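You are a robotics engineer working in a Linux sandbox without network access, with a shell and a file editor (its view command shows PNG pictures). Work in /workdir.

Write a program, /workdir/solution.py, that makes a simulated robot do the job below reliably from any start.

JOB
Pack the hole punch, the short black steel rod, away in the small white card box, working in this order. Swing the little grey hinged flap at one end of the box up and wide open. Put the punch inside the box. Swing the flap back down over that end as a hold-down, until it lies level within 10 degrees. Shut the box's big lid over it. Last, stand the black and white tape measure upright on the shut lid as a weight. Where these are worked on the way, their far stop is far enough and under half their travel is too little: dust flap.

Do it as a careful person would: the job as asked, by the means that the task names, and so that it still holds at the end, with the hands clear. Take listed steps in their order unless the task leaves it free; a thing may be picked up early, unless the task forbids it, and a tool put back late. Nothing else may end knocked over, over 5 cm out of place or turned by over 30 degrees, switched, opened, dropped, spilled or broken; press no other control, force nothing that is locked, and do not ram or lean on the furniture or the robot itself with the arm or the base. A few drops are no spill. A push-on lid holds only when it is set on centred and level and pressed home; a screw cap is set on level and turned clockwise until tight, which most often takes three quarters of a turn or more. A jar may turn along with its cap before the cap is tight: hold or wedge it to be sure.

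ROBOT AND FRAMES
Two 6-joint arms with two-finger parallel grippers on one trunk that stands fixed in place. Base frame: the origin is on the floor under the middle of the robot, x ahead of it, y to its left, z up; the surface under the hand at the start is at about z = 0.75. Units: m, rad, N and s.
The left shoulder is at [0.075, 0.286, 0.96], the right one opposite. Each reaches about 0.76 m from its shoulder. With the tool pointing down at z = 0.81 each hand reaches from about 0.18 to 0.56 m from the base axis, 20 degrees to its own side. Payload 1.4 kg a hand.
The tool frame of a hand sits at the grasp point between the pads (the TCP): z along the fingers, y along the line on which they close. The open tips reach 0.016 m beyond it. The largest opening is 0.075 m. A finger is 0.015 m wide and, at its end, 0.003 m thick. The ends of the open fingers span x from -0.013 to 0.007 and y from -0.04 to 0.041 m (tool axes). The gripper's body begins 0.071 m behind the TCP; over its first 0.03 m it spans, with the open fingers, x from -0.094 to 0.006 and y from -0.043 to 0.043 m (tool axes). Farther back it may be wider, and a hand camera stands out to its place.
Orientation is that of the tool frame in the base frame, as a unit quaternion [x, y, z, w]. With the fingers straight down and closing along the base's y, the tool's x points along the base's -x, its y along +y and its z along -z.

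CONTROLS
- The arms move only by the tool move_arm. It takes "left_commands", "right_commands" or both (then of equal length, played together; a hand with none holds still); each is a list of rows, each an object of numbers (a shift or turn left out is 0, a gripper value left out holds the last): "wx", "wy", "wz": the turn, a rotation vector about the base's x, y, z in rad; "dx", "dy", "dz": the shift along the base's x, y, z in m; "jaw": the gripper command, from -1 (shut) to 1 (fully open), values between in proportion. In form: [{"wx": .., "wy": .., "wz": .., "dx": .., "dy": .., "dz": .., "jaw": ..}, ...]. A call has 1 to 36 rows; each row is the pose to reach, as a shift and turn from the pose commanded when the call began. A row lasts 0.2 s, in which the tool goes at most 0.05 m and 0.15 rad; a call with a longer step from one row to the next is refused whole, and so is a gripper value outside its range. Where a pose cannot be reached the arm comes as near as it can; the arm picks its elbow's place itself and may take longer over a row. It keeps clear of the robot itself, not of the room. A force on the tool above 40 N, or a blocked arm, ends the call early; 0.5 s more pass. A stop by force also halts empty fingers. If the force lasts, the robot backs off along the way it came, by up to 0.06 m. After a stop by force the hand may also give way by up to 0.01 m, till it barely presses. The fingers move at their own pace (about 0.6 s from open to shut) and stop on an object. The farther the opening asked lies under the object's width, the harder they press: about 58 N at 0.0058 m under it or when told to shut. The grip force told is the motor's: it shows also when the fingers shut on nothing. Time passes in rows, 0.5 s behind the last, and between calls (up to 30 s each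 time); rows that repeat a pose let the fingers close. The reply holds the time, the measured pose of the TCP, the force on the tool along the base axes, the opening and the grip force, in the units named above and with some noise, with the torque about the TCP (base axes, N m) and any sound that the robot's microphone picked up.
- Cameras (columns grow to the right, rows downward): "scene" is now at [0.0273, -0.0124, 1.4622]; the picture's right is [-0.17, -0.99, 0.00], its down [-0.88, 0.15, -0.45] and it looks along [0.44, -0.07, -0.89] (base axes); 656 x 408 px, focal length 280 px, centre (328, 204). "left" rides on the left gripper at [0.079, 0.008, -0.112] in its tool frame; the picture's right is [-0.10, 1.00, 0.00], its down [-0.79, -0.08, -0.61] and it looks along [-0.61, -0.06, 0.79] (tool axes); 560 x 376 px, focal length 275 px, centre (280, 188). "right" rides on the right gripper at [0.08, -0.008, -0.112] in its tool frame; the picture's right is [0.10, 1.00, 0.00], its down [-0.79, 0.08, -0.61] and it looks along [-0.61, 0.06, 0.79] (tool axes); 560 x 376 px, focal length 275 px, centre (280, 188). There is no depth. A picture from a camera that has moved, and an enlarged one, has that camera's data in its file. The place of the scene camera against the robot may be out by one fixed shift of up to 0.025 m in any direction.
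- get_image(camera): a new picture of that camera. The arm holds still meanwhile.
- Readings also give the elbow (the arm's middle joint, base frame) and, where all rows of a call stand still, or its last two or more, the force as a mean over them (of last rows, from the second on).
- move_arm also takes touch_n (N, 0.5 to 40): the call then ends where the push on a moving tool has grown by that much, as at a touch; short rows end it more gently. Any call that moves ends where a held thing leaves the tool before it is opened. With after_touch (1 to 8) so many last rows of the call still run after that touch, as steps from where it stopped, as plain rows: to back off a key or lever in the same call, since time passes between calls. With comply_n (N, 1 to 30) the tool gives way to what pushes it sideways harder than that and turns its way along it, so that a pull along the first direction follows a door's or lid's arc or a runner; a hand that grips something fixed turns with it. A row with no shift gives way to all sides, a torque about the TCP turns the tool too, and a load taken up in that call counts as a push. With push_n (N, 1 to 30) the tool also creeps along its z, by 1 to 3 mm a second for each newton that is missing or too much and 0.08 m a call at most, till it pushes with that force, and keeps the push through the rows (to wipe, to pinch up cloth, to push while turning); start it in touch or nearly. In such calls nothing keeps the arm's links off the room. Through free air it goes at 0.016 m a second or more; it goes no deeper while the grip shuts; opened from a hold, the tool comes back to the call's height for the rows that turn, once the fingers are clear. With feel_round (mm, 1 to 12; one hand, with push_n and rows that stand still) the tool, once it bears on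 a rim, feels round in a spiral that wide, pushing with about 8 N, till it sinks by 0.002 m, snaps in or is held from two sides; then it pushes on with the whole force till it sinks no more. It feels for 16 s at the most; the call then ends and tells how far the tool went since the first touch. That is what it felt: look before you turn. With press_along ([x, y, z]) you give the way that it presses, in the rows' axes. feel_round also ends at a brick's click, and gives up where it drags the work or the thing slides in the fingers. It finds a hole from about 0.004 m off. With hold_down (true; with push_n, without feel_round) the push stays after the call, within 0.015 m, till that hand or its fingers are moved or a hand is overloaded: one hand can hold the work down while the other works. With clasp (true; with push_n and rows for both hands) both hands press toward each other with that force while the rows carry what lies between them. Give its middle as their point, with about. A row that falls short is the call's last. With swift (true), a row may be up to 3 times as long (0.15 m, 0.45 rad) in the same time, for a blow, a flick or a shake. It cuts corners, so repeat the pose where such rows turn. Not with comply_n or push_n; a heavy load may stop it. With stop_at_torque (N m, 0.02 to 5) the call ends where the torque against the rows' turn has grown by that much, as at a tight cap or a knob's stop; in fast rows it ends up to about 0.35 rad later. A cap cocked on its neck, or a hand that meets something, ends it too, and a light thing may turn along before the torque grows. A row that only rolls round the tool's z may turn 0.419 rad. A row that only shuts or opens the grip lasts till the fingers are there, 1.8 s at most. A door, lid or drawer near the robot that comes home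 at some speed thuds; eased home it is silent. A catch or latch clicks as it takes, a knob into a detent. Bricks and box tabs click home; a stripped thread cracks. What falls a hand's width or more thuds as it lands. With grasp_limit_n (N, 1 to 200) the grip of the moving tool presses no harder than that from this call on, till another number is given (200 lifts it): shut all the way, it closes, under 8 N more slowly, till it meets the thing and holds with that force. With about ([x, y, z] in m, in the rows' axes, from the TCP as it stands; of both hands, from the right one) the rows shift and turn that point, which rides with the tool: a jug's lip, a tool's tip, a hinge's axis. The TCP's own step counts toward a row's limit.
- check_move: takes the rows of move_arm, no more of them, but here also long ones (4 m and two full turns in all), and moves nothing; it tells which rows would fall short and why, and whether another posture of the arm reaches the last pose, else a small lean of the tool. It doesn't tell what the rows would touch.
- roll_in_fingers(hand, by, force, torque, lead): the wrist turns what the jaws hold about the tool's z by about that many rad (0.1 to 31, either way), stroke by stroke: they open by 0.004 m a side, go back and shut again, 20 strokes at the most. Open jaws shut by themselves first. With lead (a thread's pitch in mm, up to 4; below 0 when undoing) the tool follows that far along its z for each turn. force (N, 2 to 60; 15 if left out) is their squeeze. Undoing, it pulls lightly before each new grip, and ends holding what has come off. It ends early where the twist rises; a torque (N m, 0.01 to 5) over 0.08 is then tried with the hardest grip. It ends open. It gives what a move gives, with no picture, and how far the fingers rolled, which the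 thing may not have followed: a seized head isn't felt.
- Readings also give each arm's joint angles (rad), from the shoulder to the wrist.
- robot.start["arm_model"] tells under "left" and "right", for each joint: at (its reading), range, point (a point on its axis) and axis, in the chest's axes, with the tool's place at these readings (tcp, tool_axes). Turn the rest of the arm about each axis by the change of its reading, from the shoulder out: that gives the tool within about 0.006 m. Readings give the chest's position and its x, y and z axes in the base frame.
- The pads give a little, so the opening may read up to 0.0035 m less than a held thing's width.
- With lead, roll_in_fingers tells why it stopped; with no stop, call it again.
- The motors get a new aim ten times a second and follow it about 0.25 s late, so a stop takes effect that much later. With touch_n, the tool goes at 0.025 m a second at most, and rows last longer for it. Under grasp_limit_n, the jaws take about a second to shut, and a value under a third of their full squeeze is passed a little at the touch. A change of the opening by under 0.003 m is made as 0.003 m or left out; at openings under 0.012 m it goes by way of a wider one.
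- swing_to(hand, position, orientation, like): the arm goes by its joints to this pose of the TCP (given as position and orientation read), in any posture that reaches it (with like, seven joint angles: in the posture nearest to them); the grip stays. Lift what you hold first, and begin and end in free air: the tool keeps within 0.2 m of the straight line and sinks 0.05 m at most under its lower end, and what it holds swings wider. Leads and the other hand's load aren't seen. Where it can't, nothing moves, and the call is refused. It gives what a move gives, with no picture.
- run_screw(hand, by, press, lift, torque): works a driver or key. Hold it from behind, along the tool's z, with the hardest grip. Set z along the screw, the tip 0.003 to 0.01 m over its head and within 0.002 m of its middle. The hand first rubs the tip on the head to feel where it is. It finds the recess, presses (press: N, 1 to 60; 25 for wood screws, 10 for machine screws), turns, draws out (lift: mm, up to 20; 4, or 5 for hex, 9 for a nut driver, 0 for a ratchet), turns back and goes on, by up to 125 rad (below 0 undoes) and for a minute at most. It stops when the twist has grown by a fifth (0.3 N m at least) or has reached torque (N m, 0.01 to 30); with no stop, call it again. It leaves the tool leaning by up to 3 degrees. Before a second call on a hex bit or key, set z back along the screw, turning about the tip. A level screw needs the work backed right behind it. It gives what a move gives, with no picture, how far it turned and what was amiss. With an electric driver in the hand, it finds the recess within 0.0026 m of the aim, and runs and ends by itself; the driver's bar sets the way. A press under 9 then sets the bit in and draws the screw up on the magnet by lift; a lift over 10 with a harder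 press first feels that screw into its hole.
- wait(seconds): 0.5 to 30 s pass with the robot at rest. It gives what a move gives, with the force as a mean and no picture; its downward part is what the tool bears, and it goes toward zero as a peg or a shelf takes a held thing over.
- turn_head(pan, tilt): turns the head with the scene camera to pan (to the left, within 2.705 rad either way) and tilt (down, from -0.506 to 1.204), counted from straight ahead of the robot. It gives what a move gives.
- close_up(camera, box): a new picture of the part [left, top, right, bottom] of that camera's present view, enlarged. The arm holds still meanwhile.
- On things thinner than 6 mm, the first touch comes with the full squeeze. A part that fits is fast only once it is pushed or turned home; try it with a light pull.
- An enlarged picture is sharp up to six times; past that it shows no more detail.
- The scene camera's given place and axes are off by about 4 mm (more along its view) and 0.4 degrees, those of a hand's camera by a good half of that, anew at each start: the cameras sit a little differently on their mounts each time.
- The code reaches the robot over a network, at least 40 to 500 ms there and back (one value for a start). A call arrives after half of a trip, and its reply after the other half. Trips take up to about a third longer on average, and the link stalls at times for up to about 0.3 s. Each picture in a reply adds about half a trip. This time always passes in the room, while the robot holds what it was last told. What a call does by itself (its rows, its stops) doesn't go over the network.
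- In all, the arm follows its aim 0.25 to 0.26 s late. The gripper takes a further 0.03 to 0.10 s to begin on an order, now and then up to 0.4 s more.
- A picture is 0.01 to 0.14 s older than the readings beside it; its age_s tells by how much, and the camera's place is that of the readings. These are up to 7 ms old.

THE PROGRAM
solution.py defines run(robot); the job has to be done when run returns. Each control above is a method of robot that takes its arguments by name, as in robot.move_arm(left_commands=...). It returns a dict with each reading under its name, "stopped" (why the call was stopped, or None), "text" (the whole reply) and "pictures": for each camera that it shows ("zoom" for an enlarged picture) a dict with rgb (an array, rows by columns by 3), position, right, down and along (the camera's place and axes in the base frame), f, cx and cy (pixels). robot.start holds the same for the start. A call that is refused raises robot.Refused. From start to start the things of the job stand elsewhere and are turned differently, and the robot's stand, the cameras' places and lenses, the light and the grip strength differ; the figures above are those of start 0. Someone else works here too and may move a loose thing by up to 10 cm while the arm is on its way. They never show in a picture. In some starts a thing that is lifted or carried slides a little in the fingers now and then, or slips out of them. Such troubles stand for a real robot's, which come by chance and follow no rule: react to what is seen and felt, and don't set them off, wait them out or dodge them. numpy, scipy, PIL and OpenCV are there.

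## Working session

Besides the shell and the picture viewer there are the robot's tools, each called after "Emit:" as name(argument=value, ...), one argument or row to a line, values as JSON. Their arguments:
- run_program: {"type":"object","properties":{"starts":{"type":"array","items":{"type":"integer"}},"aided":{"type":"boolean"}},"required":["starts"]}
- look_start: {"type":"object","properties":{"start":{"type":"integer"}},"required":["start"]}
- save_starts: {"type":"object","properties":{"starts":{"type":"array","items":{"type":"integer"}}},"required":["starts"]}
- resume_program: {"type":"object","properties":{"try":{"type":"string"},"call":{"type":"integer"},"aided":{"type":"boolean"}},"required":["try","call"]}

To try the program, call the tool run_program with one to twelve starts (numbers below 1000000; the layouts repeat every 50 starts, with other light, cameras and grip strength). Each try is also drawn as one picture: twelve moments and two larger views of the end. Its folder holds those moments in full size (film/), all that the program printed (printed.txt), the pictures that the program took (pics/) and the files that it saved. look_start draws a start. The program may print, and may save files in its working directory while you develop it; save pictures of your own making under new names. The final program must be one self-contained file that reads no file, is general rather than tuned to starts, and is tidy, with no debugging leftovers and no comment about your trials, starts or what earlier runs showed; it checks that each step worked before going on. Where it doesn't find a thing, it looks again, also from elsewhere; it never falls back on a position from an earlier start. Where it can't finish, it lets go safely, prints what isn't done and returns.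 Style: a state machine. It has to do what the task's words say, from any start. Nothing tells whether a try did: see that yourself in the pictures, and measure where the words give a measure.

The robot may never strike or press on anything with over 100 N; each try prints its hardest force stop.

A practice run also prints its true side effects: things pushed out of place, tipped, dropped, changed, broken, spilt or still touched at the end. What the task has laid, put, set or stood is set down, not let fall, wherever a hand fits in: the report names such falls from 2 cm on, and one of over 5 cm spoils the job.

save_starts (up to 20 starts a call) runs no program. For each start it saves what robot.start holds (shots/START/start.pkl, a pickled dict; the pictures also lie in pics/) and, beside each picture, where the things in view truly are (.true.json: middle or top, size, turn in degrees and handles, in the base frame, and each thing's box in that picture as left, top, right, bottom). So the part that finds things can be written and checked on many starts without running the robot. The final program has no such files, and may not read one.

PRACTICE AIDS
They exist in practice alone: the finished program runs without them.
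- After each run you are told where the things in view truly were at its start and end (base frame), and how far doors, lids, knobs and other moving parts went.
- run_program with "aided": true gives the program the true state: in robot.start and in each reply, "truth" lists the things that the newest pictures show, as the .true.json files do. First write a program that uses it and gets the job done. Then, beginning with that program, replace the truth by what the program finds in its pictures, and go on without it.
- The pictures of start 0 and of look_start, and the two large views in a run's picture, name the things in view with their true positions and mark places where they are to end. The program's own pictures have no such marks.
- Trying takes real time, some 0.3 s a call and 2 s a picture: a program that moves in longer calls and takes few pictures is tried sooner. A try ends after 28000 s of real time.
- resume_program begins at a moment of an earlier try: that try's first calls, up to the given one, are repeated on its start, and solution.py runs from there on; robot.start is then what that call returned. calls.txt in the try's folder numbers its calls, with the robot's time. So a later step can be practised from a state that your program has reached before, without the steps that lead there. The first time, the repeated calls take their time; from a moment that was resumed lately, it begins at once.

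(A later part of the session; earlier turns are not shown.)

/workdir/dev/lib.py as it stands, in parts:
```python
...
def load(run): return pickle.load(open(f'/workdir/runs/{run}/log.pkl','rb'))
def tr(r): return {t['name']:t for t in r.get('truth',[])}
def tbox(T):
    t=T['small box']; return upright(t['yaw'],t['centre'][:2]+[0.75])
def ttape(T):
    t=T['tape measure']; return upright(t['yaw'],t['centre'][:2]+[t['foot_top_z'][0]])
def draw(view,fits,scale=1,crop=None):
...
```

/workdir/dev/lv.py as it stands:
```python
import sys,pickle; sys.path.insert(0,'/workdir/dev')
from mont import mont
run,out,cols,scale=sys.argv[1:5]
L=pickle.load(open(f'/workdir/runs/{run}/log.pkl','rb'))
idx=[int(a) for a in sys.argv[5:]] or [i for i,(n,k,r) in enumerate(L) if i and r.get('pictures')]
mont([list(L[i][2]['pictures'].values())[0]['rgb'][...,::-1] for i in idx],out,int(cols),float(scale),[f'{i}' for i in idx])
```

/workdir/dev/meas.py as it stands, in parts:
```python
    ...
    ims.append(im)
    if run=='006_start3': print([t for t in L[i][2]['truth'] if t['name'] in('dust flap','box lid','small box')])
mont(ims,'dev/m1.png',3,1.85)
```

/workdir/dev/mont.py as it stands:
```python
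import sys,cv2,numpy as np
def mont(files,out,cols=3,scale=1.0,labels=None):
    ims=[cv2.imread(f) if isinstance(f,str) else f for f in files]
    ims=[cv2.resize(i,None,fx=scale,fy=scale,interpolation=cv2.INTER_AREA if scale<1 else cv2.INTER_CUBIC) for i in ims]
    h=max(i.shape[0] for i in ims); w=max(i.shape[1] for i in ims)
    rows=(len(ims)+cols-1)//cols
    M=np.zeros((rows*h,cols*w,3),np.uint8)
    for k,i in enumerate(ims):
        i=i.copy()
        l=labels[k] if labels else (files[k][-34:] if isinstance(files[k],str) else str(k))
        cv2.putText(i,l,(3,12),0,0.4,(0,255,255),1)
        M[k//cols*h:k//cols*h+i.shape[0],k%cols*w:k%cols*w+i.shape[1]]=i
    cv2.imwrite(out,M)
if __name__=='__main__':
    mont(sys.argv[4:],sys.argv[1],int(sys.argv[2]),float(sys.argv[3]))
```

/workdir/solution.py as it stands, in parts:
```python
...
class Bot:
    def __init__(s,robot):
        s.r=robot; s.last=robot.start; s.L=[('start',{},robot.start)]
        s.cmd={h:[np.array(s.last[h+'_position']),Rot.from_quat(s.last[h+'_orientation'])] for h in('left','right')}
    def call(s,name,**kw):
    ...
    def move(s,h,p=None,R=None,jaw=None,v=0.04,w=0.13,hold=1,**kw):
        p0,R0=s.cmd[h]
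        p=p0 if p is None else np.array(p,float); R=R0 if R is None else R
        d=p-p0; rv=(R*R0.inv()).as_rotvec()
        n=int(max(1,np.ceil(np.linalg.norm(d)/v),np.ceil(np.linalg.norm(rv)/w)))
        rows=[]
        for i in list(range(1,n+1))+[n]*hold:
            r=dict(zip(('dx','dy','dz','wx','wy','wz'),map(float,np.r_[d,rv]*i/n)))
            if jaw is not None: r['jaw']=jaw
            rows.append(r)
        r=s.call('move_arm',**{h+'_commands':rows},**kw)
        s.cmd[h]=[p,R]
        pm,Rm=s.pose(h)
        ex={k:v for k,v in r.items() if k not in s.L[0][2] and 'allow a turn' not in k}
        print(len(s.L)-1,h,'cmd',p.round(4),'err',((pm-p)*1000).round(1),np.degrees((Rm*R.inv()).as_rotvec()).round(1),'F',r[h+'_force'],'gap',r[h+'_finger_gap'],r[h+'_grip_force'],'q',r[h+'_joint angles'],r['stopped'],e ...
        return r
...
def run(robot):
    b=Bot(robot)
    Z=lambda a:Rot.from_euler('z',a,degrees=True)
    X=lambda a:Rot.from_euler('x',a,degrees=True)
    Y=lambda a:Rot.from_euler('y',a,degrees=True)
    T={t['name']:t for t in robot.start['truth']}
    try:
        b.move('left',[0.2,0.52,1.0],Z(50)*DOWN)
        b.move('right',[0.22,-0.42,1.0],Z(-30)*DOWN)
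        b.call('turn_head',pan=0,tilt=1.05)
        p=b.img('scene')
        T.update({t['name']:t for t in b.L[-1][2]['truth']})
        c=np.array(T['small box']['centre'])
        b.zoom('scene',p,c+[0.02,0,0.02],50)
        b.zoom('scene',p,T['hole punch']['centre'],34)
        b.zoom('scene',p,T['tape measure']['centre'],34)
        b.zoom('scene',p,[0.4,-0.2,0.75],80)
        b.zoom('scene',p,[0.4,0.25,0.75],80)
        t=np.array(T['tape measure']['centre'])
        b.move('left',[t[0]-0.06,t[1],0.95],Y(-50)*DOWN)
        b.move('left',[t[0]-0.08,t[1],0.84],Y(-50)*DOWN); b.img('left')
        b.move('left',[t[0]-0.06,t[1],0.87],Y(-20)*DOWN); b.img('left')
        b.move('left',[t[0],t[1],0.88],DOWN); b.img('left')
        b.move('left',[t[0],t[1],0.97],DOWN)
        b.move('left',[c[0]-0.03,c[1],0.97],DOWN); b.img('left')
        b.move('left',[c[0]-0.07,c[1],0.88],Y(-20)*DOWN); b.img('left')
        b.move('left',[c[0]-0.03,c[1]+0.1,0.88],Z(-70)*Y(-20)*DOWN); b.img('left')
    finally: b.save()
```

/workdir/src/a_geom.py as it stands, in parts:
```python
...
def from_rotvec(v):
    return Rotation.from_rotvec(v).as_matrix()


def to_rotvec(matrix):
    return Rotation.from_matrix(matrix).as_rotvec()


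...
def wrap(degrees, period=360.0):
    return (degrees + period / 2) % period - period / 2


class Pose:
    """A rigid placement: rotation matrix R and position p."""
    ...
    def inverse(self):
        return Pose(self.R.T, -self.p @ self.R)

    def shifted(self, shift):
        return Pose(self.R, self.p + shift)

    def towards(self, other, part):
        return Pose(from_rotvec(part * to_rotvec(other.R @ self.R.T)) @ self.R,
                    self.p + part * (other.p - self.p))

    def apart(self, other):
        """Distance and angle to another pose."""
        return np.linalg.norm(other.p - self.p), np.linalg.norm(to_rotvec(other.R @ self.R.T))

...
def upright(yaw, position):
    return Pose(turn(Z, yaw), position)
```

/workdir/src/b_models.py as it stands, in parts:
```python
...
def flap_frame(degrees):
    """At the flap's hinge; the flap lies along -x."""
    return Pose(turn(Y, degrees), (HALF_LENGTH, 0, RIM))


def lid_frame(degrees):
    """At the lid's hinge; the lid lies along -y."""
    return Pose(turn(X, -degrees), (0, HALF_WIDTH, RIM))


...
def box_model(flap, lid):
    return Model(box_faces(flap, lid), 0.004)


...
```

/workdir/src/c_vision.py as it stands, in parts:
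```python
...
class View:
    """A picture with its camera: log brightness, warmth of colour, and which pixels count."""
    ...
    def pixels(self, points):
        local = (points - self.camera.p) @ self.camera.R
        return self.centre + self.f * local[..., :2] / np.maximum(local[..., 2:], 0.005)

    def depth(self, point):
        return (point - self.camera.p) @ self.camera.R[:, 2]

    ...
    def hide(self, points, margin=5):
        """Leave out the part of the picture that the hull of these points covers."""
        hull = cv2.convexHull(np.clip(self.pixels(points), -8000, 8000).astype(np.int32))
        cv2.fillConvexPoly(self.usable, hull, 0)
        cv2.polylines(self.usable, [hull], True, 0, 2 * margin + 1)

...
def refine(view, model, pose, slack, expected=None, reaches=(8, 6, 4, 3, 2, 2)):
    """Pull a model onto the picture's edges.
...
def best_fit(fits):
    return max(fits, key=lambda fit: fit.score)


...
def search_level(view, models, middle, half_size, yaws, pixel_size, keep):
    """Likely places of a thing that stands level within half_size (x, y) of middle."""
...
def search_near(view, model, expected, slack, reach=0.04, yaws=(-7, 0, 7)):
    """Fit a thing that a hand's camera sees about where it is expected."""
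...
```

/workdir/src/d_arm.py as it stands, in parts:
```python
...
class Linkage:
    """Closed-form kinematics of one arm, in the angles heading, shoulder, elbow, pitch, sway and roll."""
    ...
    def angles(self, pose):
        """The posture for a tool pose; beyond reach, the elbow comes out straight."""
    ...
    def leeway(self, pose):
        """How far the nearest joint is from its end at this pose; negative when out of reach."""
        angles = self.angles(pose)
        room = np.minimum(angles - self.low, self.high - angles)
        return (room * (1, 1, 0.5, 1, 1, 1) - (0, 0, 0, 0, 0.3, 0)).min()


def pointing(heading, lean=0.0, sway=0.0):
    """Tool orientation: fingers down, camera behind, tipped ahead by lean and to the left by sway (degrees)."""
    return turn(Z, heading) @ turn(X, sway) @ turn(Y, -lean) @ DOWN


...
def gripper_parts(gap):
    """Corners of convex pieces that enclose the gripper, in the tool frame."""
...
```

```bash
cd /workdir; cat > src/e_motion.py <<'E'
# ------------------------------------------------------------------ moving and looking

TRAVEL, CAREFUL, CREEP = 0.18, 0.07, 0.03
SAFE_Z = TABLE_Z + 0.20


class Setback(Exception):
    """A step did not go as planned."""


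class Link:
    """The robot, with its newest readings."""

    def __init__(self, robot):
        self.robot, self.readings = robot, robot.start

    def call(self, control, **arguments):
        try:
            reply = getattr(self.robot, control)(**arguments)
        except self.robot.Refused as refusal:
            raise Setback(f"{control} was refused: {refusal}") from refusal
        if "left_position" in reply:
            self.readings = reply
        return reply


class Arm:
    """One arm.  Poses are true ones: the readings' error, as last seen, is taken out."""

    def __init__(self, link, side, rest):
        self.link, self.side, self.rest = link, side, rest
        start = link.robot.start
        self.linkage = Linkage(start["arm_model"][side], start["chest position"])
        self.command = self.reading
        self.skew, self.shift = np.zeros(3), np.zeros(3)
        self.trim = np.zeros(3)

    @property
    def reading(self):
        readings = self.link.readings
        return Pose(Rotation.from_quat(readings[f"{self.side}_orientation"]).as_matrix(),
                    readings[f"{self.side}_position"])

    @property
    def gap(self):
        return self.link.readings[f"{self.side}_finger_gap"]

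    @property
    def pose(self):
        return self.corrected(self.reading)

    @property
    def aim(self):
        return self.corrected(self.command.shifted(-self.trim))

    def plane(self, pose):
        """The axes of the arm's own upright plane, in which its skew stays about the same."""
        return from_rotvec(self.linkage.angles(pose)[0] * Z)

    def corrected(self, pose):
        return Pose(from_rotvec(self.plane(pose) @ self.skew) @ pose.R, pose.p + self.shift)

    def as_command(self, pose):
        return Pose(from_rotvec(-self.plane(pose) @ self.skew) @ pose.R, pose.p - self.shift + self.trim)

    def learn(self, true_pose):
        """Take note of where the tool truly is."""
        self.shift = true_pose.p - self.reading.p
        self.skew = to_rotvec(true_pose.R @ self.reading.R.T) @ self.plane(self.reading)

    def send(self, commands, gap=None, **options):
        """Play commanded poses, one to a row.  Gives the reason if the arm stopped early."""
        for first in range(0, len(commands), 24):
            batch, rows = commands[first:first + 24], []
            for pose in batch:
                change = np.r_[pose.p - self.command.p, to_rotvec(pose.R @ self.command.R.T)]
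                rows.append(dict(zip(("dx", "dy", "dz", "wx", "wy", "wz"), change.tolist())))
                if gap is not None:
                    rows[-1]["jaw"] = float(np.clip(2 * gap / WIDEST - 1, -1, 1))
            reply = self.link.call("move_arm", **{f"{self.side}_commands": rows}, **options)
            reason = reply["stopped"] or next((key for key in reply if "out of reach" in key), None)
            self.command = self.reading if reason else batch[-1]
            if reason:
                self.trim = np.zeros(3)
                return reason
        return None

    def steps(self, path, speed):
        """Rows that pass along a path of true poses at an even speed."""
        poses = [self.command] + [self.as_command(pose) for pose in path]
        lengths = [max(np.divide(a.apart(b), (0.2 * speed, min(0.12, speed)))) + 1e-6 for a, b in zip(poses, poses[1:])]
        marks = np.r_[0, np.cumsum(lengths)]
        places = np.interp(np.linspace(0, marks[-1], int(marks[-1]) + 2)[1:-1], marks, np.arange(len(poses)))
        return [poses[int(k)].towards(poses[int(k) + 1], k % 1) for k in places] + [poses[-1]]

    def follow(self, path, speed=CAREFUL, gap=None):
        reason = self.send(self.steps(path, speed), gap)
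        if reason:
            raise Setback(f"the {self.side} arm stopped: {reason}")

    def settle(self, target, within=0.002):
        """Work off the lag of the soft joints, in free air."""
        for _ in range(3):
            lag = target.p - self.pose.p
            if np.linalg.norm(lag) < within:
                break
            self.trim = np.clip(self.trim + 0.8 * lag, -0.015, 0.015)
            self.follow([target])

    def set_gap(self, gap, **options):
        self.send([self.command] * 4, gap, **options)

    def raised(self, pose, height):
        """The pose with its TCP at least at this height, tipped outwards as far as the wrist needs."""
        place, across = np.r_[pose.p[:2], max(pose.p[2], height)], self.plane(pose) @ Y
        options = [Pose(turn(across, -lean) @ pose.R, place) for lean in range(0, 62, 2)]
        return max(options, key=lambda option: min(self.linkage.leeway(option), 0.15))

    def travel(self, goal, gap=None, height=SAFE_Z):
        """Go up, across above everything on the table, and down to the goal."""
        def column(pose):
            return [self.raised(pose, z) for z in np.linspace(pose.p[2], height + TIP, 5)[1:]]

        up, down = column(self.aim), column(goal)[::-1]
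        first, last = self.linkage.angles(up[-1]), self.linkage.angles(down[0])
        across = [self.raised(self.linkage.pose(angles), height + TIP) for angles in np.linspace(first, last, 12)]
        self.follow(up + across + down + [goal], TRAVEL, gap)

    def park(self):
        if self.aim.apart(self.rest)[0] > 0.04:
            self.travel(self.rest)

    def look(self):
        """A picture from the hand's camera, with the gripper left out."""
        view = View.of(self.link.call("get_image", camera=self.side)["pictures"][self.side])
        view.camera = self.pose @ self.reading.inverse() @ view.camera
        for part in gripper_parts(round(self.gap, 3))[:7]:
            view.hide(self.pose(part))
        return view

    def align(self, model, pose, reach=0.045):
        """See a thing whose pose is known, and learn from it where the tool truly is."""
        fit = search_near(self.look(), model, pose, (0.03, 0.03, 0.02, 4, 4, 8), reach)
        print('  align', self.side, (1000 * (fit.pose.p - pose.p)).round(1), np.degrees(to_rotvec(fit.pose.R @ pose.R.T)).round(1), round(fit.score, 2), round(fit.seen, 2))
        self.learn(pose @ fit.pose.inverse() @ self.pose)
        return fit


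class Head:
    """The head camera, turned to the table."""

    def __init__(self, link):
        self.link, self.overview, self.height_error = link, None, 0.0

    def view_of(self, picture):
        view = View.of(picture)
        view.camera = view.camera.shifted(-self.height_error * Z)
        return view

    def turn(self, pan, tilt):
        self.link.call("turn_head", pan=pan, tilt=tilt)

    def look(self):
        self.overview = self.view_of(self.link.call("get_image", camera="scene")["pictures"]["scene"])
        return self.overview

    def close_up(self, point, radius):
        size = np.array(self.overview.grey.shape[::-1])
        half = np.clip(radius * self.overview.f / self.overview.depth(point), 34, size[1] / 2) * size / size[1]
        middle = np.clip(self.overview.pixels(point), half, size - half)
        box = [int(n) for n in np.r_[middle - half, middle + half]]
        return self.view_of(self.link.call("close_up", camera="scene", box=box)["pictures"]["zoom"])


E
cat > dev/wrap.py <<'E'


import pickle as _pickle, time as _time
_run = run
class _Proxy:
    def __init__(s, r):
        s._r = r; s.start = r.start; s.Refused = r.Refused; s.L = [('start', {}, r.start)]
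    def __getattr__(s, n):
        def f(**kw):
            r = getattr(s._r, n)(**kw); s.L.append((n, kw, r)); return r
        return f
_notes = []
_print = print
def run(robot):
    global print
    p = _Proxy(robot)
    def print(*a, **k):
        _notes.append(f'[{len(p.L)-1}] ' + ' '.join(map(str, a)))
        if not str(a[0]).startswith(' '): _print(_notes[-1])
    try: _run(p)
    finally:
        _pickle.dump(p.L, open('log.pkl', 'wb')); open('notes.txt', 'w').write('\n'.join(_notes) + '\n')
E
cat > dev/build.sh <<'E'
#!/bin/bash
cd /workdir; cat src/[a-y]_*.py "$@" dev/wrap.py > solution.py; python3 -m py_compile solution.py
E
chmod +x dev/build.sh
cat > dev/tl.py <<'E'
from lib import *
run=sys.argv[1]; L=load(run); lo,hi=(int(sys.argv[2]),int(sys.argv[3])) if len(sys.argv)>2 else (0,9999)
notes=open(f'/workdir/runs/{run}/notes.txt').read().splitlines()
cmd={h:np.array(L[0][2][h+'_position']) for h in('left','right')}; last={}
for i,(n,kw,r) in enumerate(L):
    T=tr(r); s=''
    for k,f in (('small box',lambda t:(t['centre'],t.get('yaw'),t.get('tilt'))),('dust flap',lambda t:t['now']),('box lid',lambda t:t['now']),('hole punch',lambda t:(t['centre'],t.get('yaw'),t.get('tilt'))),('tape measure',lambda t:(t['centre'],t.get('yaw'),t.get('tilt')))):
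        if k in T and last.get(k)!=f(T[k]): last[k]=f(T[k]); s+=f' {k.split()[-1]}={last[k]}'.replace(', ',',')
    o=f'{i} {n} {kw.get("camera","")}'
    if n=='move_arm':
        h='left' if 'left_commands' in kw else 'right'; row=kw[h+'_commands'][-1]; cmd[h]=cmd[h]+[row['dx'],row['dy'],row['dz']]
        p=np.array(r[h+'_position'])
        ex={k:v for k,v in r.items() if k not in L[0][2] and 'allow a turn' not in k and 'mean force' not in k and k!='truth'}
        o=f"{i} {h[0]} t{r['clock']} n{len(kw[h+'_commands'])} {p.round(3).tolist()} e{((p-cmd[h])*1000).round().astype(int).tolist()} F{np.round(r[h+'_force']).astype(int).tolist()} g{r[h+'_finger_gap']*1000:.1f}/{r[h+'_grip_force']:.0f} {r['stopped'] or ''} {ex or ''}".replace(', ',',')
        if r['stopped'] or any('out of reach' in k for k in r): cmd[h]=p
    if lo<=i<=hi:
        if n=='move_arm' or s: print(o+s)
        for t in notes:
            if t.startswith(f'[{i}]'): print('  ',t)
E
cat > dev/exp1.py <<'E'
def tip_pose(R, place, gap=0.0, finger=0):
    return Pose(R, place - R @ (0, finger * (gap / 2 + 0.0015), TIP))
def run(robot):
    link = Link(robot); head = Head(link)
    L = Arm(link, 'left', Pose(pointing(50, 10), (0.19, 0.48, 1.02))); Rt = Arm(link, 'right', Pose(pointing(-10, 10), (0.21, -0.35, 1.03)))
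    L.park(); Rt.park(); head.turn(0, 1.05)
    LEVEL = (0.04, 0.04, 0.02, 0.3, 0.3, 20)
    def find(model, step, z=0, mid=(0.42, 0), half=(0.2, 0.5)):
        v = head.look()
        c = search_level(v, [model], np.array([*mid, TABLE_Z + z]), half, range(0, 360, step), 0.0025, 4)
        f = best_fit(refine(v, m, p, LEVEL, reaches=(3, 2, 2)) for m, p in c)
        zv = head.close_up(f.pose(model.centre), model.radius + 0.02)
        c = search_level(zv, [model], f.pose.p, (0.03, 0.03), range(0, 360, step), model.radius / 45, 4)
        f = best_fit(refine(zv, m, p, LEVEL) for m, p in c)
        print(' found', f.pose.p, f.pose.yaw, f.score)
        return f.pose
    p = find(box_model(0, 110), 8); head.height_error = p.p[2] - TABLE_Z
    box = upright(p.yaw, [*p.p[:2], TABLE_Z])
    def peek(): head.close_up(box((0, 0, 0.07)), 0.13)
    hooks = [(95, 30, -40), (80, 40, -40), (65, 50, -40)]
    R = pointing(*max(hooks, key=lambda h: L.linkage.leeway(box @ tip_pose(pointing(*h), np.array([0.05, 0.01, 0.04]), WIDEST, 1))))
    at = lambda *p: box @ tip_pose(R, np.array(p), WIDEST, 1)
    L.travel(at(0.0, -0.03, RIM + 0.08), WIDEST); L.align(box_model(0, 110), box)
    L.follow([at(0.022, 0.005, RIM + 0.015)]); L.align(box_model(0, 110), box)
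    L.follow([at(0.022, 0.01, RIM + 0.005)]); L.settle(at(0.022, 0.01, RIM + 0.005))
    L.follow([at(0.036, 0.01, RIM - 0.022), at(0.052, 0.01, RIM - 0.022)], CREEP); L.look(); peek()
    arc = lambda a, r, y=0.01: flap_frame(a)((-r, y, 0))
    L.follow([at(*arc(0, 0.018)), at(*arc(30, 0.019))], CREEP); L.look()
    for a in (60, 90, 110, 125):
        L.follow([at(*arc(a - 10, 0.02)), at(*arc(a, 0.02))], CREEP)
    L.look()
    L.follow([at(0.04, 0.0, RIM + 0.05)]); L.look(); link.call('wait', seconds=5)
    L.park(); peek()
    # close the flap with shut fingers
    R = pointing(160, 10, 10)
    at = lambda *p: box @ tip_pose(R, np.array(p))
    A = max((L, Rt), key=lambda a: a.linkage.leeway(at(0.07, 0, 0.08)))
    A.travel(at(0.05, -0.02, RIM + 0.12), 0.0); A.align(box_model(125, 110), box)
    A.follow([at(0.11, 0.0, RIM + 0.06)]); A.look()
    A.follow([at(0.105, 0.0, RIM + 0.012)])
    for a in (120, 90, 60, 30, 15, 5, -5, -15):
        A.follow([at(*arc(a, 0.022, 0))], CREEP)
    A.look()
    A.follow([at(0.04, 0, RIM + 0.05)]); A.look(); link.call('wait', seconds=5)
    A.park(); peek()
    # lid
    R = pointing(90, 15, 0)
    arc = lambda a, r, x=0: lid_frame(a)((x, -r, 0))
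    A = max((L, Rt), key=lambda a: a.linkage.leeway(at(0.0, 0.1, 0.18)))
    A.travel(at(0.0, 0.03, 0.2), 0.0); A.align(box_model(0, 110), box)
    A.follow([at(0.0, 0.1, 0.18), at(0.0, 0.1, 0.13)])
    for a in (110, 95, 80, 65, 50, 35, 20, 10, 5, 0, -3):
        A.follow([at(*arc(a, 0.07))], CREEP)
        if a in (80, 20, 0): A.look(); peek()
    A.follow([at(0.0, 0, RIM + 0.08)]); A.look(); link.call('wait', seconds=5)
    A.park(); peek()
E
dev/build.sh dev/exp1.py
```

```text
(no output)
```

Emit:
run_program(
  starts=[14],
  aided=true,
)

```text
start 14: the program ran to its end; ended at 94 s after 69 calls; force stops 0; side effects: ring box was pushed out of place; picture: runs/007_start14/film.png
truly, at the start (base frame, m): dust flap middle [0.368, -0.088, 0.812], turned to -0.0 degrees (shut -5.0, open 130.0); hole punch middle [0.382, -0.227, 0.756], turned 0.0 degrees; small white box top [0.372, -0.034, 0.753], turned -96.0 degrees; box lid middle [0.436, -0.041, 0.86], turned to 110.0 degrees (shut 0.0, open 150.0); tape measure middle [0.401, 0.314, 0.783], turned 161.0 degrees; small box middle [0.372, -0.034, 0.781], turned -96.0 degrees; wrist strap tab middle [0.55, 0.057, 0.753], turned -90.0 degrees; strap end middle [0.55, 0.024, 0.752], turned to 0.0 degrees (shut -70.0, open 70.0); marking pen middle [0.313, 0.4, 0.755], turned -90.0 degrees; new wrist strap middle [0.55, -0.066, 0.752]; polish sponge middle [0.555, -0.34, 0.766]
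truly, at the end (base frame, m): dust flap middle [0.266, -0.103, 0.811], turned to -3.4 degrees (shut -5.0, open 130.0); hole punch middle [0.382, -0.227, 0.756], turned 0.0 degrees; small white box top [0.267, -0.049, 0.753], turned -93.0 degrees; box lid middle [0.325, -0.052, 0.862], turned to 103.9 degrees (shut 0.0, open 150.0); tape measure middle [0.401, 0.314, 0.783], turned 161.0 degrees; small box middle [0.267, -0.049, 0.781], turned -93.0 degrees; marking pen middle [0.313, 0.4, 0.755], turned -90.0 degrees; polish sponge middle [0.555, -0.34, 0.766]
truly, parts that move: dust flap turns from -5 (shut) to 130 (open) degrees: -0 at the start, -3.4 to 68.6 on the way, -3.4 at the end; box lid turns from 0 (shut) to 150 (open) degrees: 110 at the start, 103.9 to 113.4 on the way, 103.9 at the end; strap end turns from -70 (shut) to 70 (open) degrees: 0 at the start, 0 to 0 on the way, 0 at the end
```

```bash
cd /workdir; python3 dev/tl.py 007_start14; python3 dev/lv.py 007_start14 dev/m1.png 4 0.7
```

```text
0 start  box=([0.372,-0.034,0.781],-96.0,0) flap=-0.0 lid=110.0 punch=([0.382,-0.227,0.756],0.0,88) measure=([0.401,0.314,0.783],161.0,1)
1 l t3.2 n13 [0.19,0.478,1.019] e[0,-2,-1] F[2,2,3] g75.0/0  
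2 r t5.0 n6 [0.208,-0.35,1.028] e[-3,0,-2] F[-3,1,-5] g75.0/0  
   [5]  found [ 0.37355717 -0.03217187  0.77164864] -96.28031834340779 0.97654176
6 l t11.9 n20 [0.336,-0.051,0.932] e[1,-1,4] F[1,1,2] g75.0/0  
   [7]   align left [ -6.  -13.6   2. ] [-3.1 -0.2  1.3] 0.93 0.58
8 l t13.9 n6 [0.36,-0.077,0.864] e[-2,2,-2] F[-4,3,1] g75.0/0  
   [9]   align left [-0.7  0.2  1.5] [0.6 2.6 0.3] 0.85 0.54
10 l t14.9 n1 [0.37,-0.082,0.858] e[-1,0,1] F[-3,3,0] g75.0/0  
11 l t17.1 n8 [0.368,-0.11,0.832] e[1,1,3] F[-2,4,1] g75.0/0   box=([0.372,-0.036,0.781],-96.0,0) flap=0.1
14 l t19.1 n6 [0.366,-0.11,0.851] e[-1,3,-10] F[2,-1,-4] g75.0/0   box=([0.372,-0.037,0.781],-95.0,0) flap=25.8
15 get_image left flap=26.4
16 l t20.2 n2 [0.365,-0.115,0.859] e[-1,4,-10] F[0,0,-3] g75.0/0   box=([0.371,-0.039,0.781],-95.0,0) flap=39.5
17 l t21.2 n2 [0.365,-0.126,0.869] e[0,3,-3] F[-4,6,0] g75.0/0   box=([0.371,-0.047,0.781],-93.0,0) flap=59.2
18 l t22.2 n2 [0.366,-0.134,0.873] e[1,2,2] F[-3,5,1] g75.0/0   box=([0.37,-0.054,0.781],-93.0,0) flap=67.4
19 l t23.0 n1 [0.365,-0.138,0.87] e[1,2,2] F[-2,4,0] g75.0/0   box=([0.37,-0.057,0.781],-92.0,0) flap=68.6
21 l t24.5 n4 [0.36,-0.102,0.9] e[2,-4,-1] F[3,-3,-1] g75.0/0  
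24 l t35.4 n23 [0.189,0.475,1.02] e[1,0,-4] F[2,0,-3] g75.0/0  
26 r t38.7 n13 [0.348,-0.083,0.951] e[-2,1,4] F[-4,-4,-2] g0.0/42  
   [27]   align right [ -4.6 -18.    2.1] [1.4 0.7 7.7] 0.78 0.76
28 r t41.1 n8 [0.364,-0.171,0.887] e[-1,0,-2] F[-1,1,0] g0.0/42  
30 r t42.6 n4 [0.368,-0.167,0.846] e[3,-1,4] F[0,-1,2] g0.0/41  
31 r t44.2 n5 [0.369,-0.145,0.849] e[1,-3,1] F[-5,-2,0] g0.0/42  
32 r t45.2 n2 [0.369,-0.134,0.853] e[0,-2,2] F[-3,-2,0] g0.0/42  
33 r t46.1 n2 [0.37,-0.123,0.849] e[0,-3,1] F[-3,-2,0] g0.0/42   flap=63.3
34 r t47.2 n2 [0.372,-0.115,0.842] e[1,-2,2] F[-6,-4,0] g0.0/42   box=([0.37,-0.057,0.782],-92.0,1) flap=38.6 lid=111.2
35 r t48.0 n1 [0.372,-0.112,0.838] e[1,-2,3] F[-3,-2,2] g0.0/41   flap=27.1 lid=112.1
36 r t48.8 n1 [0.373,-0.11,0.835] e[2,-1,4] F[-1,-1,1] g0.0/42   box=([0.371,-0.057,0.782],-92.0,1) flap=17.4 lid=112.2
37 r t49.6 n1 [0.374,-0.11,0.833] e[3,0,6] F[0,-1,2] g0.0/42   flap=11.8
38 r t50.4 n1 [0.374,-0.11,0.829] e[3,0,6] F[1,0,2] g0.0/42   box=([0.371,-0.057,0.781],-92.0,0) flap=-3.3 lid=113.4
40 r t52.1 n5 [0.371,-0.104,0.872] e[-1,-3,-7] F[0,0,-3] g0.0/41  
43 r t61.4 n15 [0.21,-0.375,1.03] e[-2,1,-2] F[-3,0,-4] g0.0/42  
45 r t64.8 n13 [0.4,-0.063,0.97] e[-1,-2,2] F[-7,-7,-4] g0.0/42  
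   [46]   align right [-9.   0.1  4.1] [-1.3  4.4 -1.4] 0.9 0.43
47 r t67.6 n10 [0.477,-0.063,0.894] e[-1,1,-6] F[10,5,1] g0.0/41  
48 r t69.4 n6 [0.448,-0.062,0.893] e[1,-1,-4] F[7,4,2] g0.0/42   box=([0.359,-0.056,0.781],-92.0,0) lid=112.5
49 r t70.8 n4 [0.43,-0.06,0.897] e[1,-1,-5] F[10,6,0] g0.0/42   box=([0.343,-0.054,0.781],-92.0,0) lid=111.6
50 r t72.1 n4 [0.412,-0.058,0.896] e[1,-1,-4] F[6,2,-1] g0.0/42   box=([0.326,-0.053,0.781],-92.0,0) lid=110.7
51 get_image right flap=-3.4
53 r t73.8 n4 [0.395,-0.056,0.892] e[1,-1,-3] F[4,2,-1] g0.0/42   box=([0.31,-0.052,0.781],-92.0,0) lid=109.2
54 r t75.2 n4 [0.379,-0.054,0.882] e[1,-1,-4] F[5,3,1] g0.0/42   box=([0.294,-0.051,0.781],-92.0,0) lid=107.8
55 r t76.5 n4 [0.367,-0.053,0.868] e[0,-1,-4] F[3,2,-1] g0.0/41   box=([0.281,-0.05,0.781],-93.0,0) lid=106.6
56 r t77.9 n4 [0.358,-0.051,0.853] e[0,0,-2] F[4,2,0] g0.0/41   box=([0.271,-0.049,0.781],-93.0,0) lid=105.3
59 r t79.4 n3 [0.355,-0.052,0.844] e[0,-1,0] F[2,1,1] g0.0/42   box=([0.268,-0.049,0.781],-93.0,0) lid=104.4
60 r t80.3 n2 [0.355,-0.051,0.84] e[1,-1,2] F[2,0,1] g0.0/41   box=([0.267,-0.049,0.781],-93.0,0) lid=104.2
61 r t81.3 n2 [0.356,-0.049,0.838] e[2,1,6] F[0,0,3] g0.0/42  
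64 r t82.4 n1 [0.356,-0.049,0.833] e[2,1,5] F[0,0,2] g0.0/42   lid=103.9
65 r t84.4 n7 [0.376,-0.052,0.905] e[-2,1,-6] F[1,2,-3] g0.0/42  
68 r t93.5 n14 [0.219,-0.371,1.032] e[0,1,-2] F[-3,3,-4] g0.0/42  
```

View /workdir/dev/m1.png

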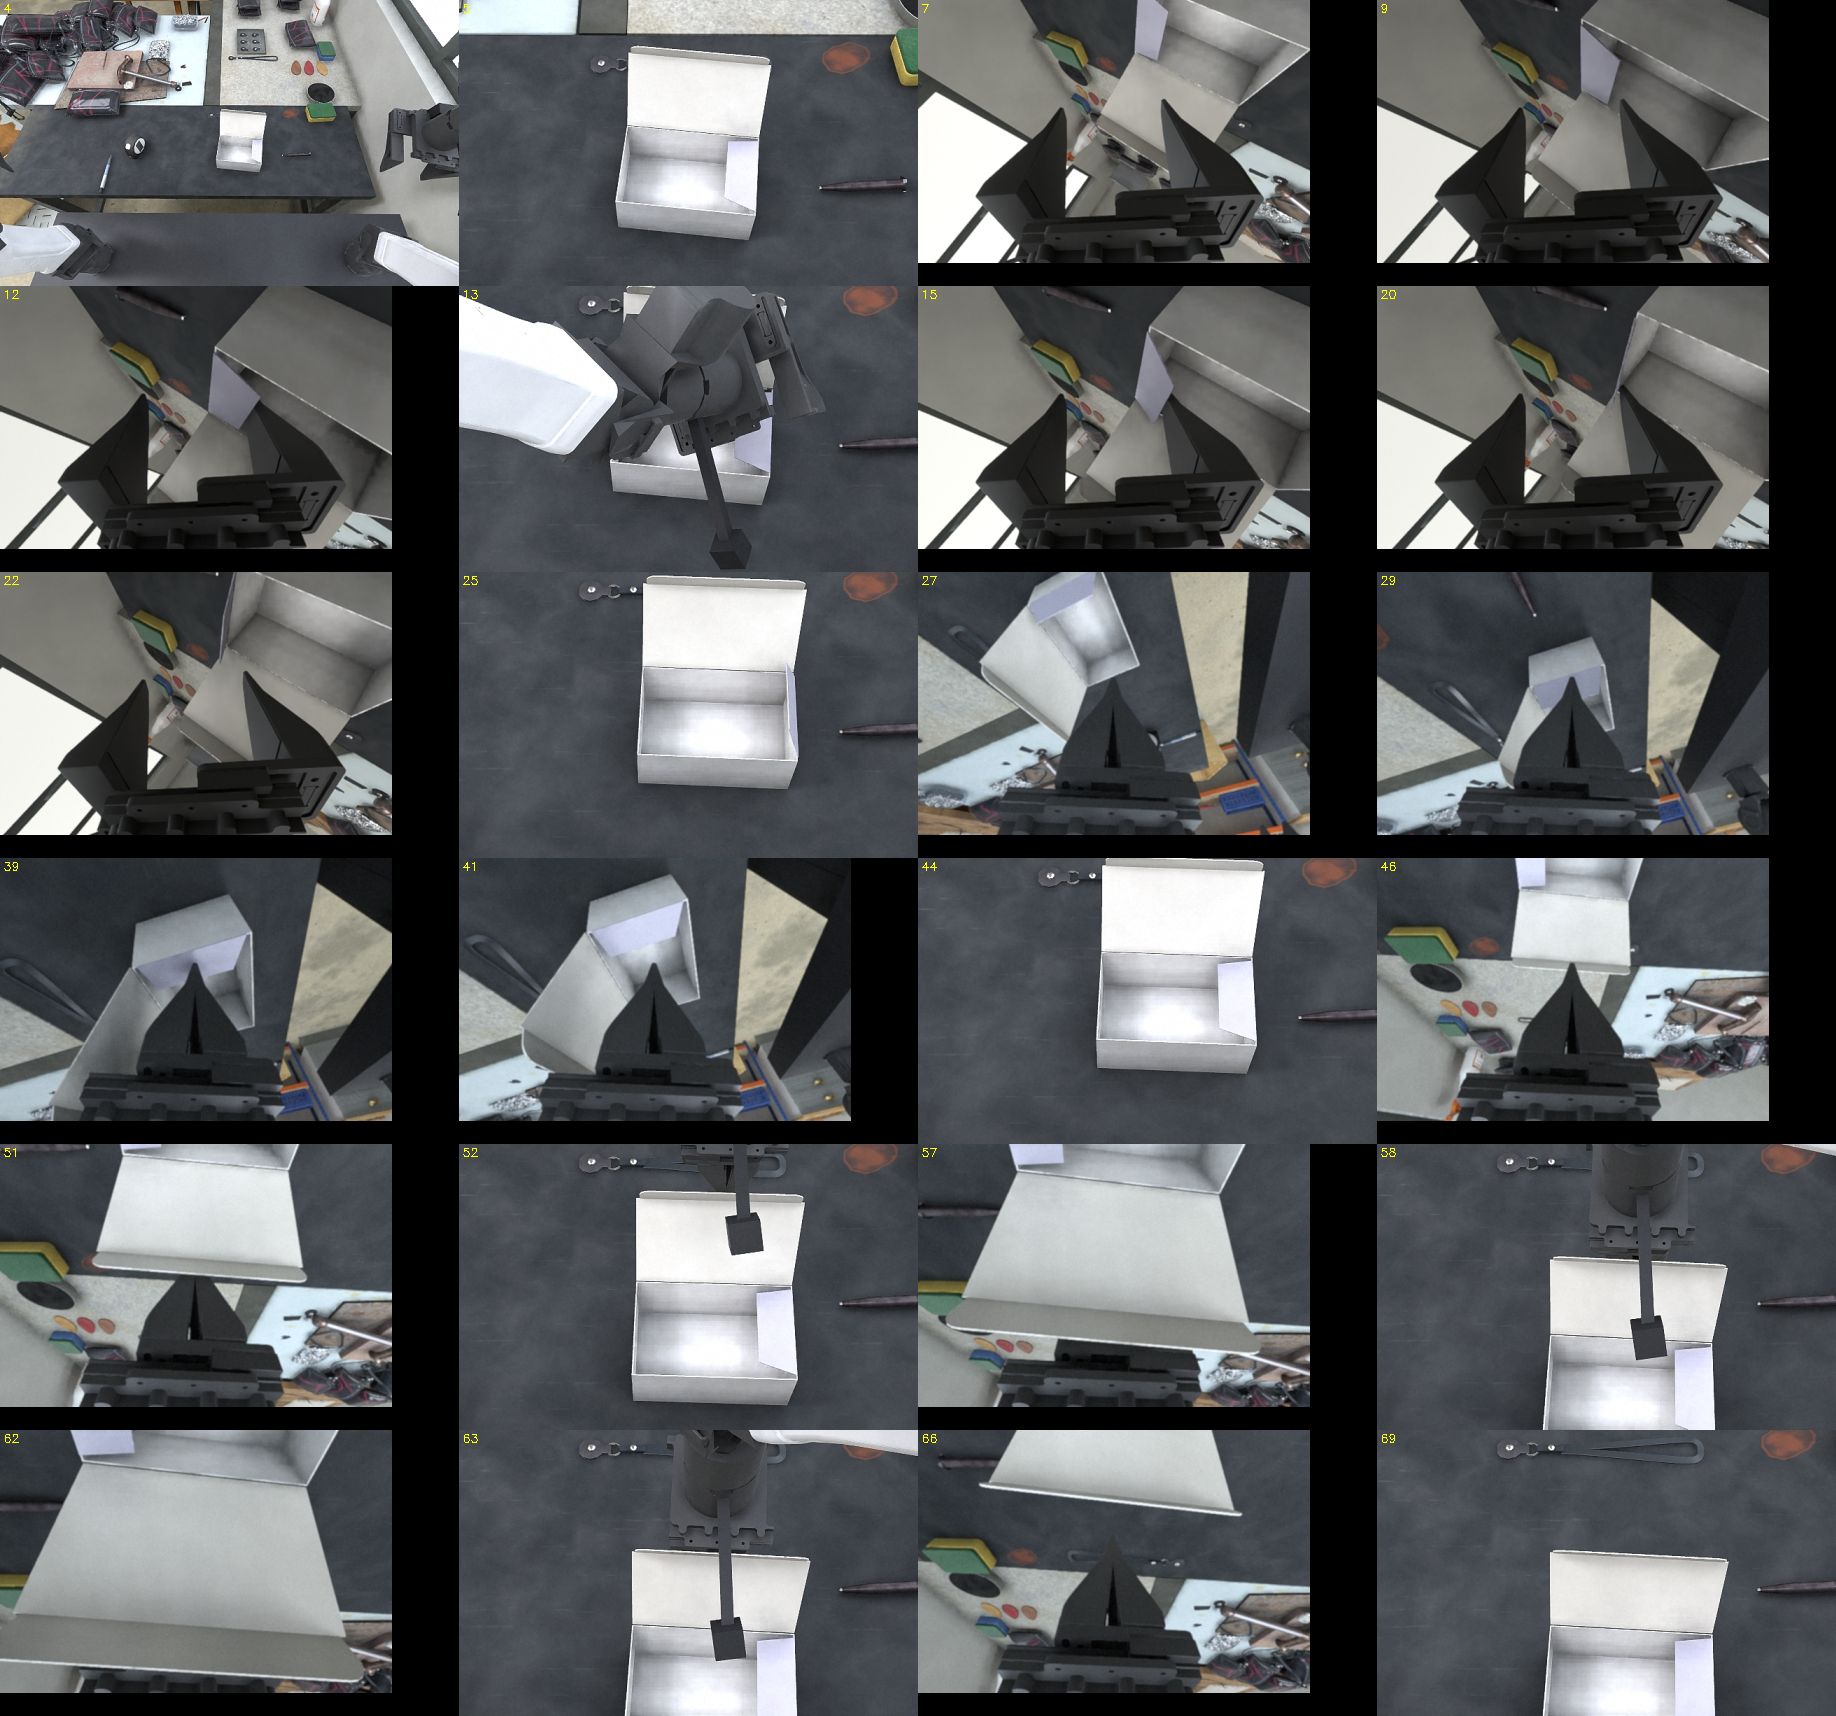

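```bash
cd /workdir; cat > dev/exp2.py <<'E'
def tip_pose(R, place, gap=0.0, finger=0):
    return Pose(R, place - R @ (0, finger * (gap / 2 + 0.0015), TIP))
def run(robot):
    link = Link(robot); head = Head(link)
    L = Arm(link, 'left', Pose(pointing(50, 10), (0.19, 0.48, 1.02))); Rt = Arm(link, 'right', Pose(pointing(-10, 10), (0.21, -0.35, 1.03)))
    L.park(); Rt.park(); head.turn(0, 1.05)
    LEVEL = (0.04, 0.04, 0.02, 0.3, 0.3, 20)
    head.look()
    def find(model, step, near):
        zv = head.close_up(near + model.centre[2] * Z, model.radius + 0.03)
        c = search_level(zv, [model], near, (0.03, 0.03), range(0, 360, step), model.radius / 45, 4)
        f = best_fit(refine(zv, m, p, LEVEL) for m, p in c)
        print(' found', f.pose.p, f.pose.yaw, f.score)
        return f.pose
    T = {t['name']: t for t in robot.start['truth']}
    p = find(box_model(0, 110), 8, np.array(T['small box']['centre'][:2] + [0.75])); head.height_error = p.p[2] - TABLE_Z
    lev = lambda p, z=0: upright(p.yaw, [*p.p[:2], TABLE_Z + z])
    box = lev(p)
    def peek(): head.close_up(box((0, 0, 0.07)), 0.13)
    def over(A, h, m, gap):
        R = box.R @ pointing(h, 5)
        A.travel(A.raised(Pose(R, box((0, 0.01, 0.2)) - 0.02 * R[:, 0]), 0.97), gap); A.align(m, box)
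    hooks = [(95, 30, -40), (80, 40, -40), (65, 50, -40)]
    h = max(hooks, key=lambda h: L.linkage.leeway(box @ tip_pose(pointing(*h), np.array([0.05, 0.01, 0.04]), WIDEST, 1)))
    R = pointing(*h)
    at = lambda *p: box @ tip_pose(R, np.array(p), WIDEST, 1)
    over(L, h[0], box_model(0, 110), WIDEST)
    L.follow([at(0.01, -0.02, 0.17), at(0.015, -0.01, RIM + 0.025)], TRAVEL); L.align(box_model(0, 110), box)
    L.follow([at(0.022, 0.01, RIM + 0.005)]); L.settle(at(0.022, 0.01, RIM + 0.005))
    L.follow([at(0.036, 0.01, RIM - 0.022), at(0.053, 0.01, RIM - 0.022)], CREEP)
    L.follow([at(0.055, 0.01, RIM + 0.015)], CREEP)
    L.follow([at(0.056, 0.01, RIM + 0.045)], CREEP)
    L.park(); box = lev(find(box_model(60, 110), 8, box.p))
    st = lambda a, r: box @ flap_frame(a) @ tip_pose(pointing(90, 40, -90), np.array([-r, 0.008, 0]))
    A = max((L, Rt), key=lambda a: min(a.linkage.leeway(st(t, 0.013)) for t in (50, 90, 135)))
    over(A, 90, box_model(60, 110), 0.028)
    A.follow([st(60, 0.13), st(60, 0.055)], TRAVEL); A.align(box_model(60, 110), box)
    A.follow([st(60, 0.042)]); A.settle(st(60, 0.042))
    A.follow([st(60, 0.013)], CREEP); A.set_gap(0.004); A.look()
    for a in (80, 100, 120, 135):
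        A.follow([st(a - 10, 0.013), st(a, 0.013)], 0.05)
    A.look(); A.set_gap(0.02); A.follow([st(130, 0.05)]); A.park()
    box = lev(find(box_model(125, 110), 8, box.p))
    # punch
    punch = lev(find(PUNCH, 10, np.array(T['hole punch']['centre'])), 0.0058)
    g = lambda z: punch @ tip_pose(pointing(0, 20), np.array([-0.003, 0, z - 0.0058]))
    Rt.travel(g(0.06), 0.04); Rt.align(PUNCH, punch)
    Rt.follow([g(0.025)]); Rt.align(PUNCH, punch, 0.015); Rt.follow([g(0.02)]); Rt.settle(g(0.02))
    print(' touch', Rt.send(Rt.steps([g(-0.008)], 0.015), touch_n=4), (punch.inverse() @ Rt.pose)((0, 0, TIP)) + [0, 0, 0.0058])
    Rt.look()
    Rt.follow([Rt.pose.shifted(0.002 * Z)]); Rt.set_gap(0.0); Rt.look()
    Rt.follow([g(0.04)]); Rt.look()
    over(Rt, 180, box_model(125, 110), None)
    pl = lambda z: box @ tip_pose(pointing(180, 20, -6), np.array([0.003, 0, z]))
    Rt.follow([pl(0.17), pl(0.09)]); Rt.align(box_model(125, 110), box); Rt.follow([pl(0.075)]); Rt.settle(pl(0.075))
    Rt.follow([pl(0.008)], CREEP); Rt.look(); Rt.set_gap(0.022); Rt.follow([pl(0.1)]); Rt.look(); Rt.park()
    box = lev(find(box_model(125, 110), 8, box.p))
    over(A, 90, box_model(125, 110), 0.028)
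    A.follow([st(125, 0.13), st(125, 0.055)], TRAVEL); A.align(box_model(125, 110), box)
    A.follow([st(125, 0.042)]); A.settle(st(125, 0.042))
    A.follow([st(125, 0.013)], CREEP); A.set_gap(0.004)
    for a in (105, 85, 65, 45):
        A.follow([st(a + 10, 0.013), st(a, 0.013)], 0.05)
    A.set_gap(0.018); A.follow([st(50, 0.055)]); A.look()
    R = pointing(90, 40); at = lambda *p: box @ tip_pose(R, np.array(p))
    A.follow([at(0.06, 0.005, RIM + 0.055)], gap=0.0); A.align(box_model(50, 110), box)
    A.follow([at(0.066, 0.005, RIM + 0.03)])
    for a in (50, 30, 15, 5, -5, -15):
        A.follow([at(*flap_frame(a)((-0.022, 0.005, 0.005)))], CREEP)
    A.follow([at(0.04, 0, RIM + 0.05)]); A.look(); A.park()
    box = lev(find(box_model(0, 110), 8, box.p))
    R = pointing(90, 15, 0)
    arc = lambda a, r, x=0: lid_frame(a)((x, -r, 0))
    A = max((L, Rt), key=lambda a: a.linkage.leeway(at(0.0, 0.1, 0.18)))
    over(A, 90, box_model(0, 110), 0.0)
    A.follow([at(0.0, 0.1, 0.18), at(0.0, 0.1, 0.13)])
    for a in (110, 95, 80, 65, 50, 35, 20, 10, 3, -3):
        A.follow([at(*arc(a, 0.075))], CREEP)
        if a in (20,): A.look()
    A.follow([at(0.0, 0, RIM + 0.1)]); A.look()
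    A.park(); peek()
E
dev/build.sh dev/exp2.py
```

```text
(no output)
```

Emit:
run_program(
  starts=[14,34],
  aided=true,
)

```text
start 14: the program ran to its end; ended at 152 s after 111 calls; force stops 0; side effects: none; picture: runs/008_start14/film.png
truly, at the start (base frame, m): dust flap middle [0.368, -0.088, 0.812], turned to -0.0 degrees (shut -5.0, open 130.0); hole punch middle [0.382, -0.227, 0.756], turned 0.0 degrees; small white box top [0.372, -0.034, 0.753], turned -96.0 degrees; box lid middle [0.436, -0.041, 0.86], turned to 110.0 degrees (shut 0.0, open 150.0); tape measure middle [0.401, 0.314, 0.783], turned 161.0 degrees; small box middle [0.372, -0.034, 0.781], turned -96.0 degrees; wrist strap tab middle [0.55, 0.057, 0.753], turned -90.0 degrees; strap end middle [0.55, 0.024, 0.752], turned to 0.0 degrees (shut -70.0, open 70.0); marking pen middle [0.313, 0.4, 0.755], turned -90.0 degrees; new wrist strap middle [0.55, -0.066, 0.752]; polish sponge middle [0.555, -0.34, 0.766]
truly, at the end (base frame, m): dust flap middle [0.376, -0.093, 0.811], turned to -5.0 degrees (shut -5.0, open 130.0); hole punch middle [0.379, -0.043, 0.76], turned -7.0 degrees; box lid middle [0.37, -0.038, 0.813], turned to -0.0 degrees (shut 0.0, open 150.0); tape measure middle [0.401, 0.314, 0.783], turned 161.0 degrees; small box middle [0.377, -0.039, 0.781], turned -94.0 degrees; marking pen middle [0.313, 0.4, 0.755], turned -90.0 degrees; polish sponge middle [0.555, -0.34, 0.766]
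truly, parts that move: dust flap turns from -5 (shut) to 130 (open) degrees: -0 at the start, -5 to 130 on the way, -5 at the end; box lid turns from 0 (shut) to 150 (open) degrees: 110 at the start, -0 to 111.7 on the way, -0 at the end; strap end turns from -70 (shut) to 70 (open) degrees: 0 at the start, 0 to 0 on the way, 0 at the end

start 34: the program ran to its end; ended at 162 s after 109 calls; force stops 0; side effects: none; picture: runs/008_start34/film.png
truly, at the start (base frame, m): dust flap middle [0.416, -0.013, 0.812], turned to -0.0 degrees (shut -5.0, open 130.0); hole punch middle [0.382, -0.227, 0.756], turned 0.0 degrees; small white box top [0.41, 0.041, 0.753], turned -86.0 degrees; box lid middle [0.474, 0.045, 0.86], turned to 110.0 degrees (shut 0.0, open 150.0); tape measure middle [0.351, 0.296, 0.783], turned 100.0 degrees; small box middle [0.41, 0.041, 0.781], turned -86.0 degrees; marking pen middle [0.313, 0.4, 0.755], turned -90.0 degrees; new wrist strap middle [0.55, -0.066, 0.752]; polish sponge middle [0.555, -0.34, 0.766]
truly, at the end (base frame, m): box lid middle [0.404, 0.036, 0.813], turned to -0.0 degrees (shut 0.0, open 150.0); tape measure middle [0.351, 0.296, 0.783], turned 100.0 degrees; small box middle [0.411, 0.037, 0.781], turned -79.0 degrees; marking pen middle [0.313, 0.4, 0.755], turned -90.0 degrees; polish sponge middle [0.555, -0.34, 0.766]
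truly, parts that move: dust flap turns from -5 (shut) to 130 (open) degrees: -0 at the start, -5 to 128.3 on the way, -5 at the end; box lid turns from 0 (shut) to 150 (open) degrees: 110 at the start, -0 to 110.5 on the way, -0 at the end; strap end turns from -70 (shut) to 70 (open) degrees: 0 at the start, 0 to 0 on the way, 0 at the end
```

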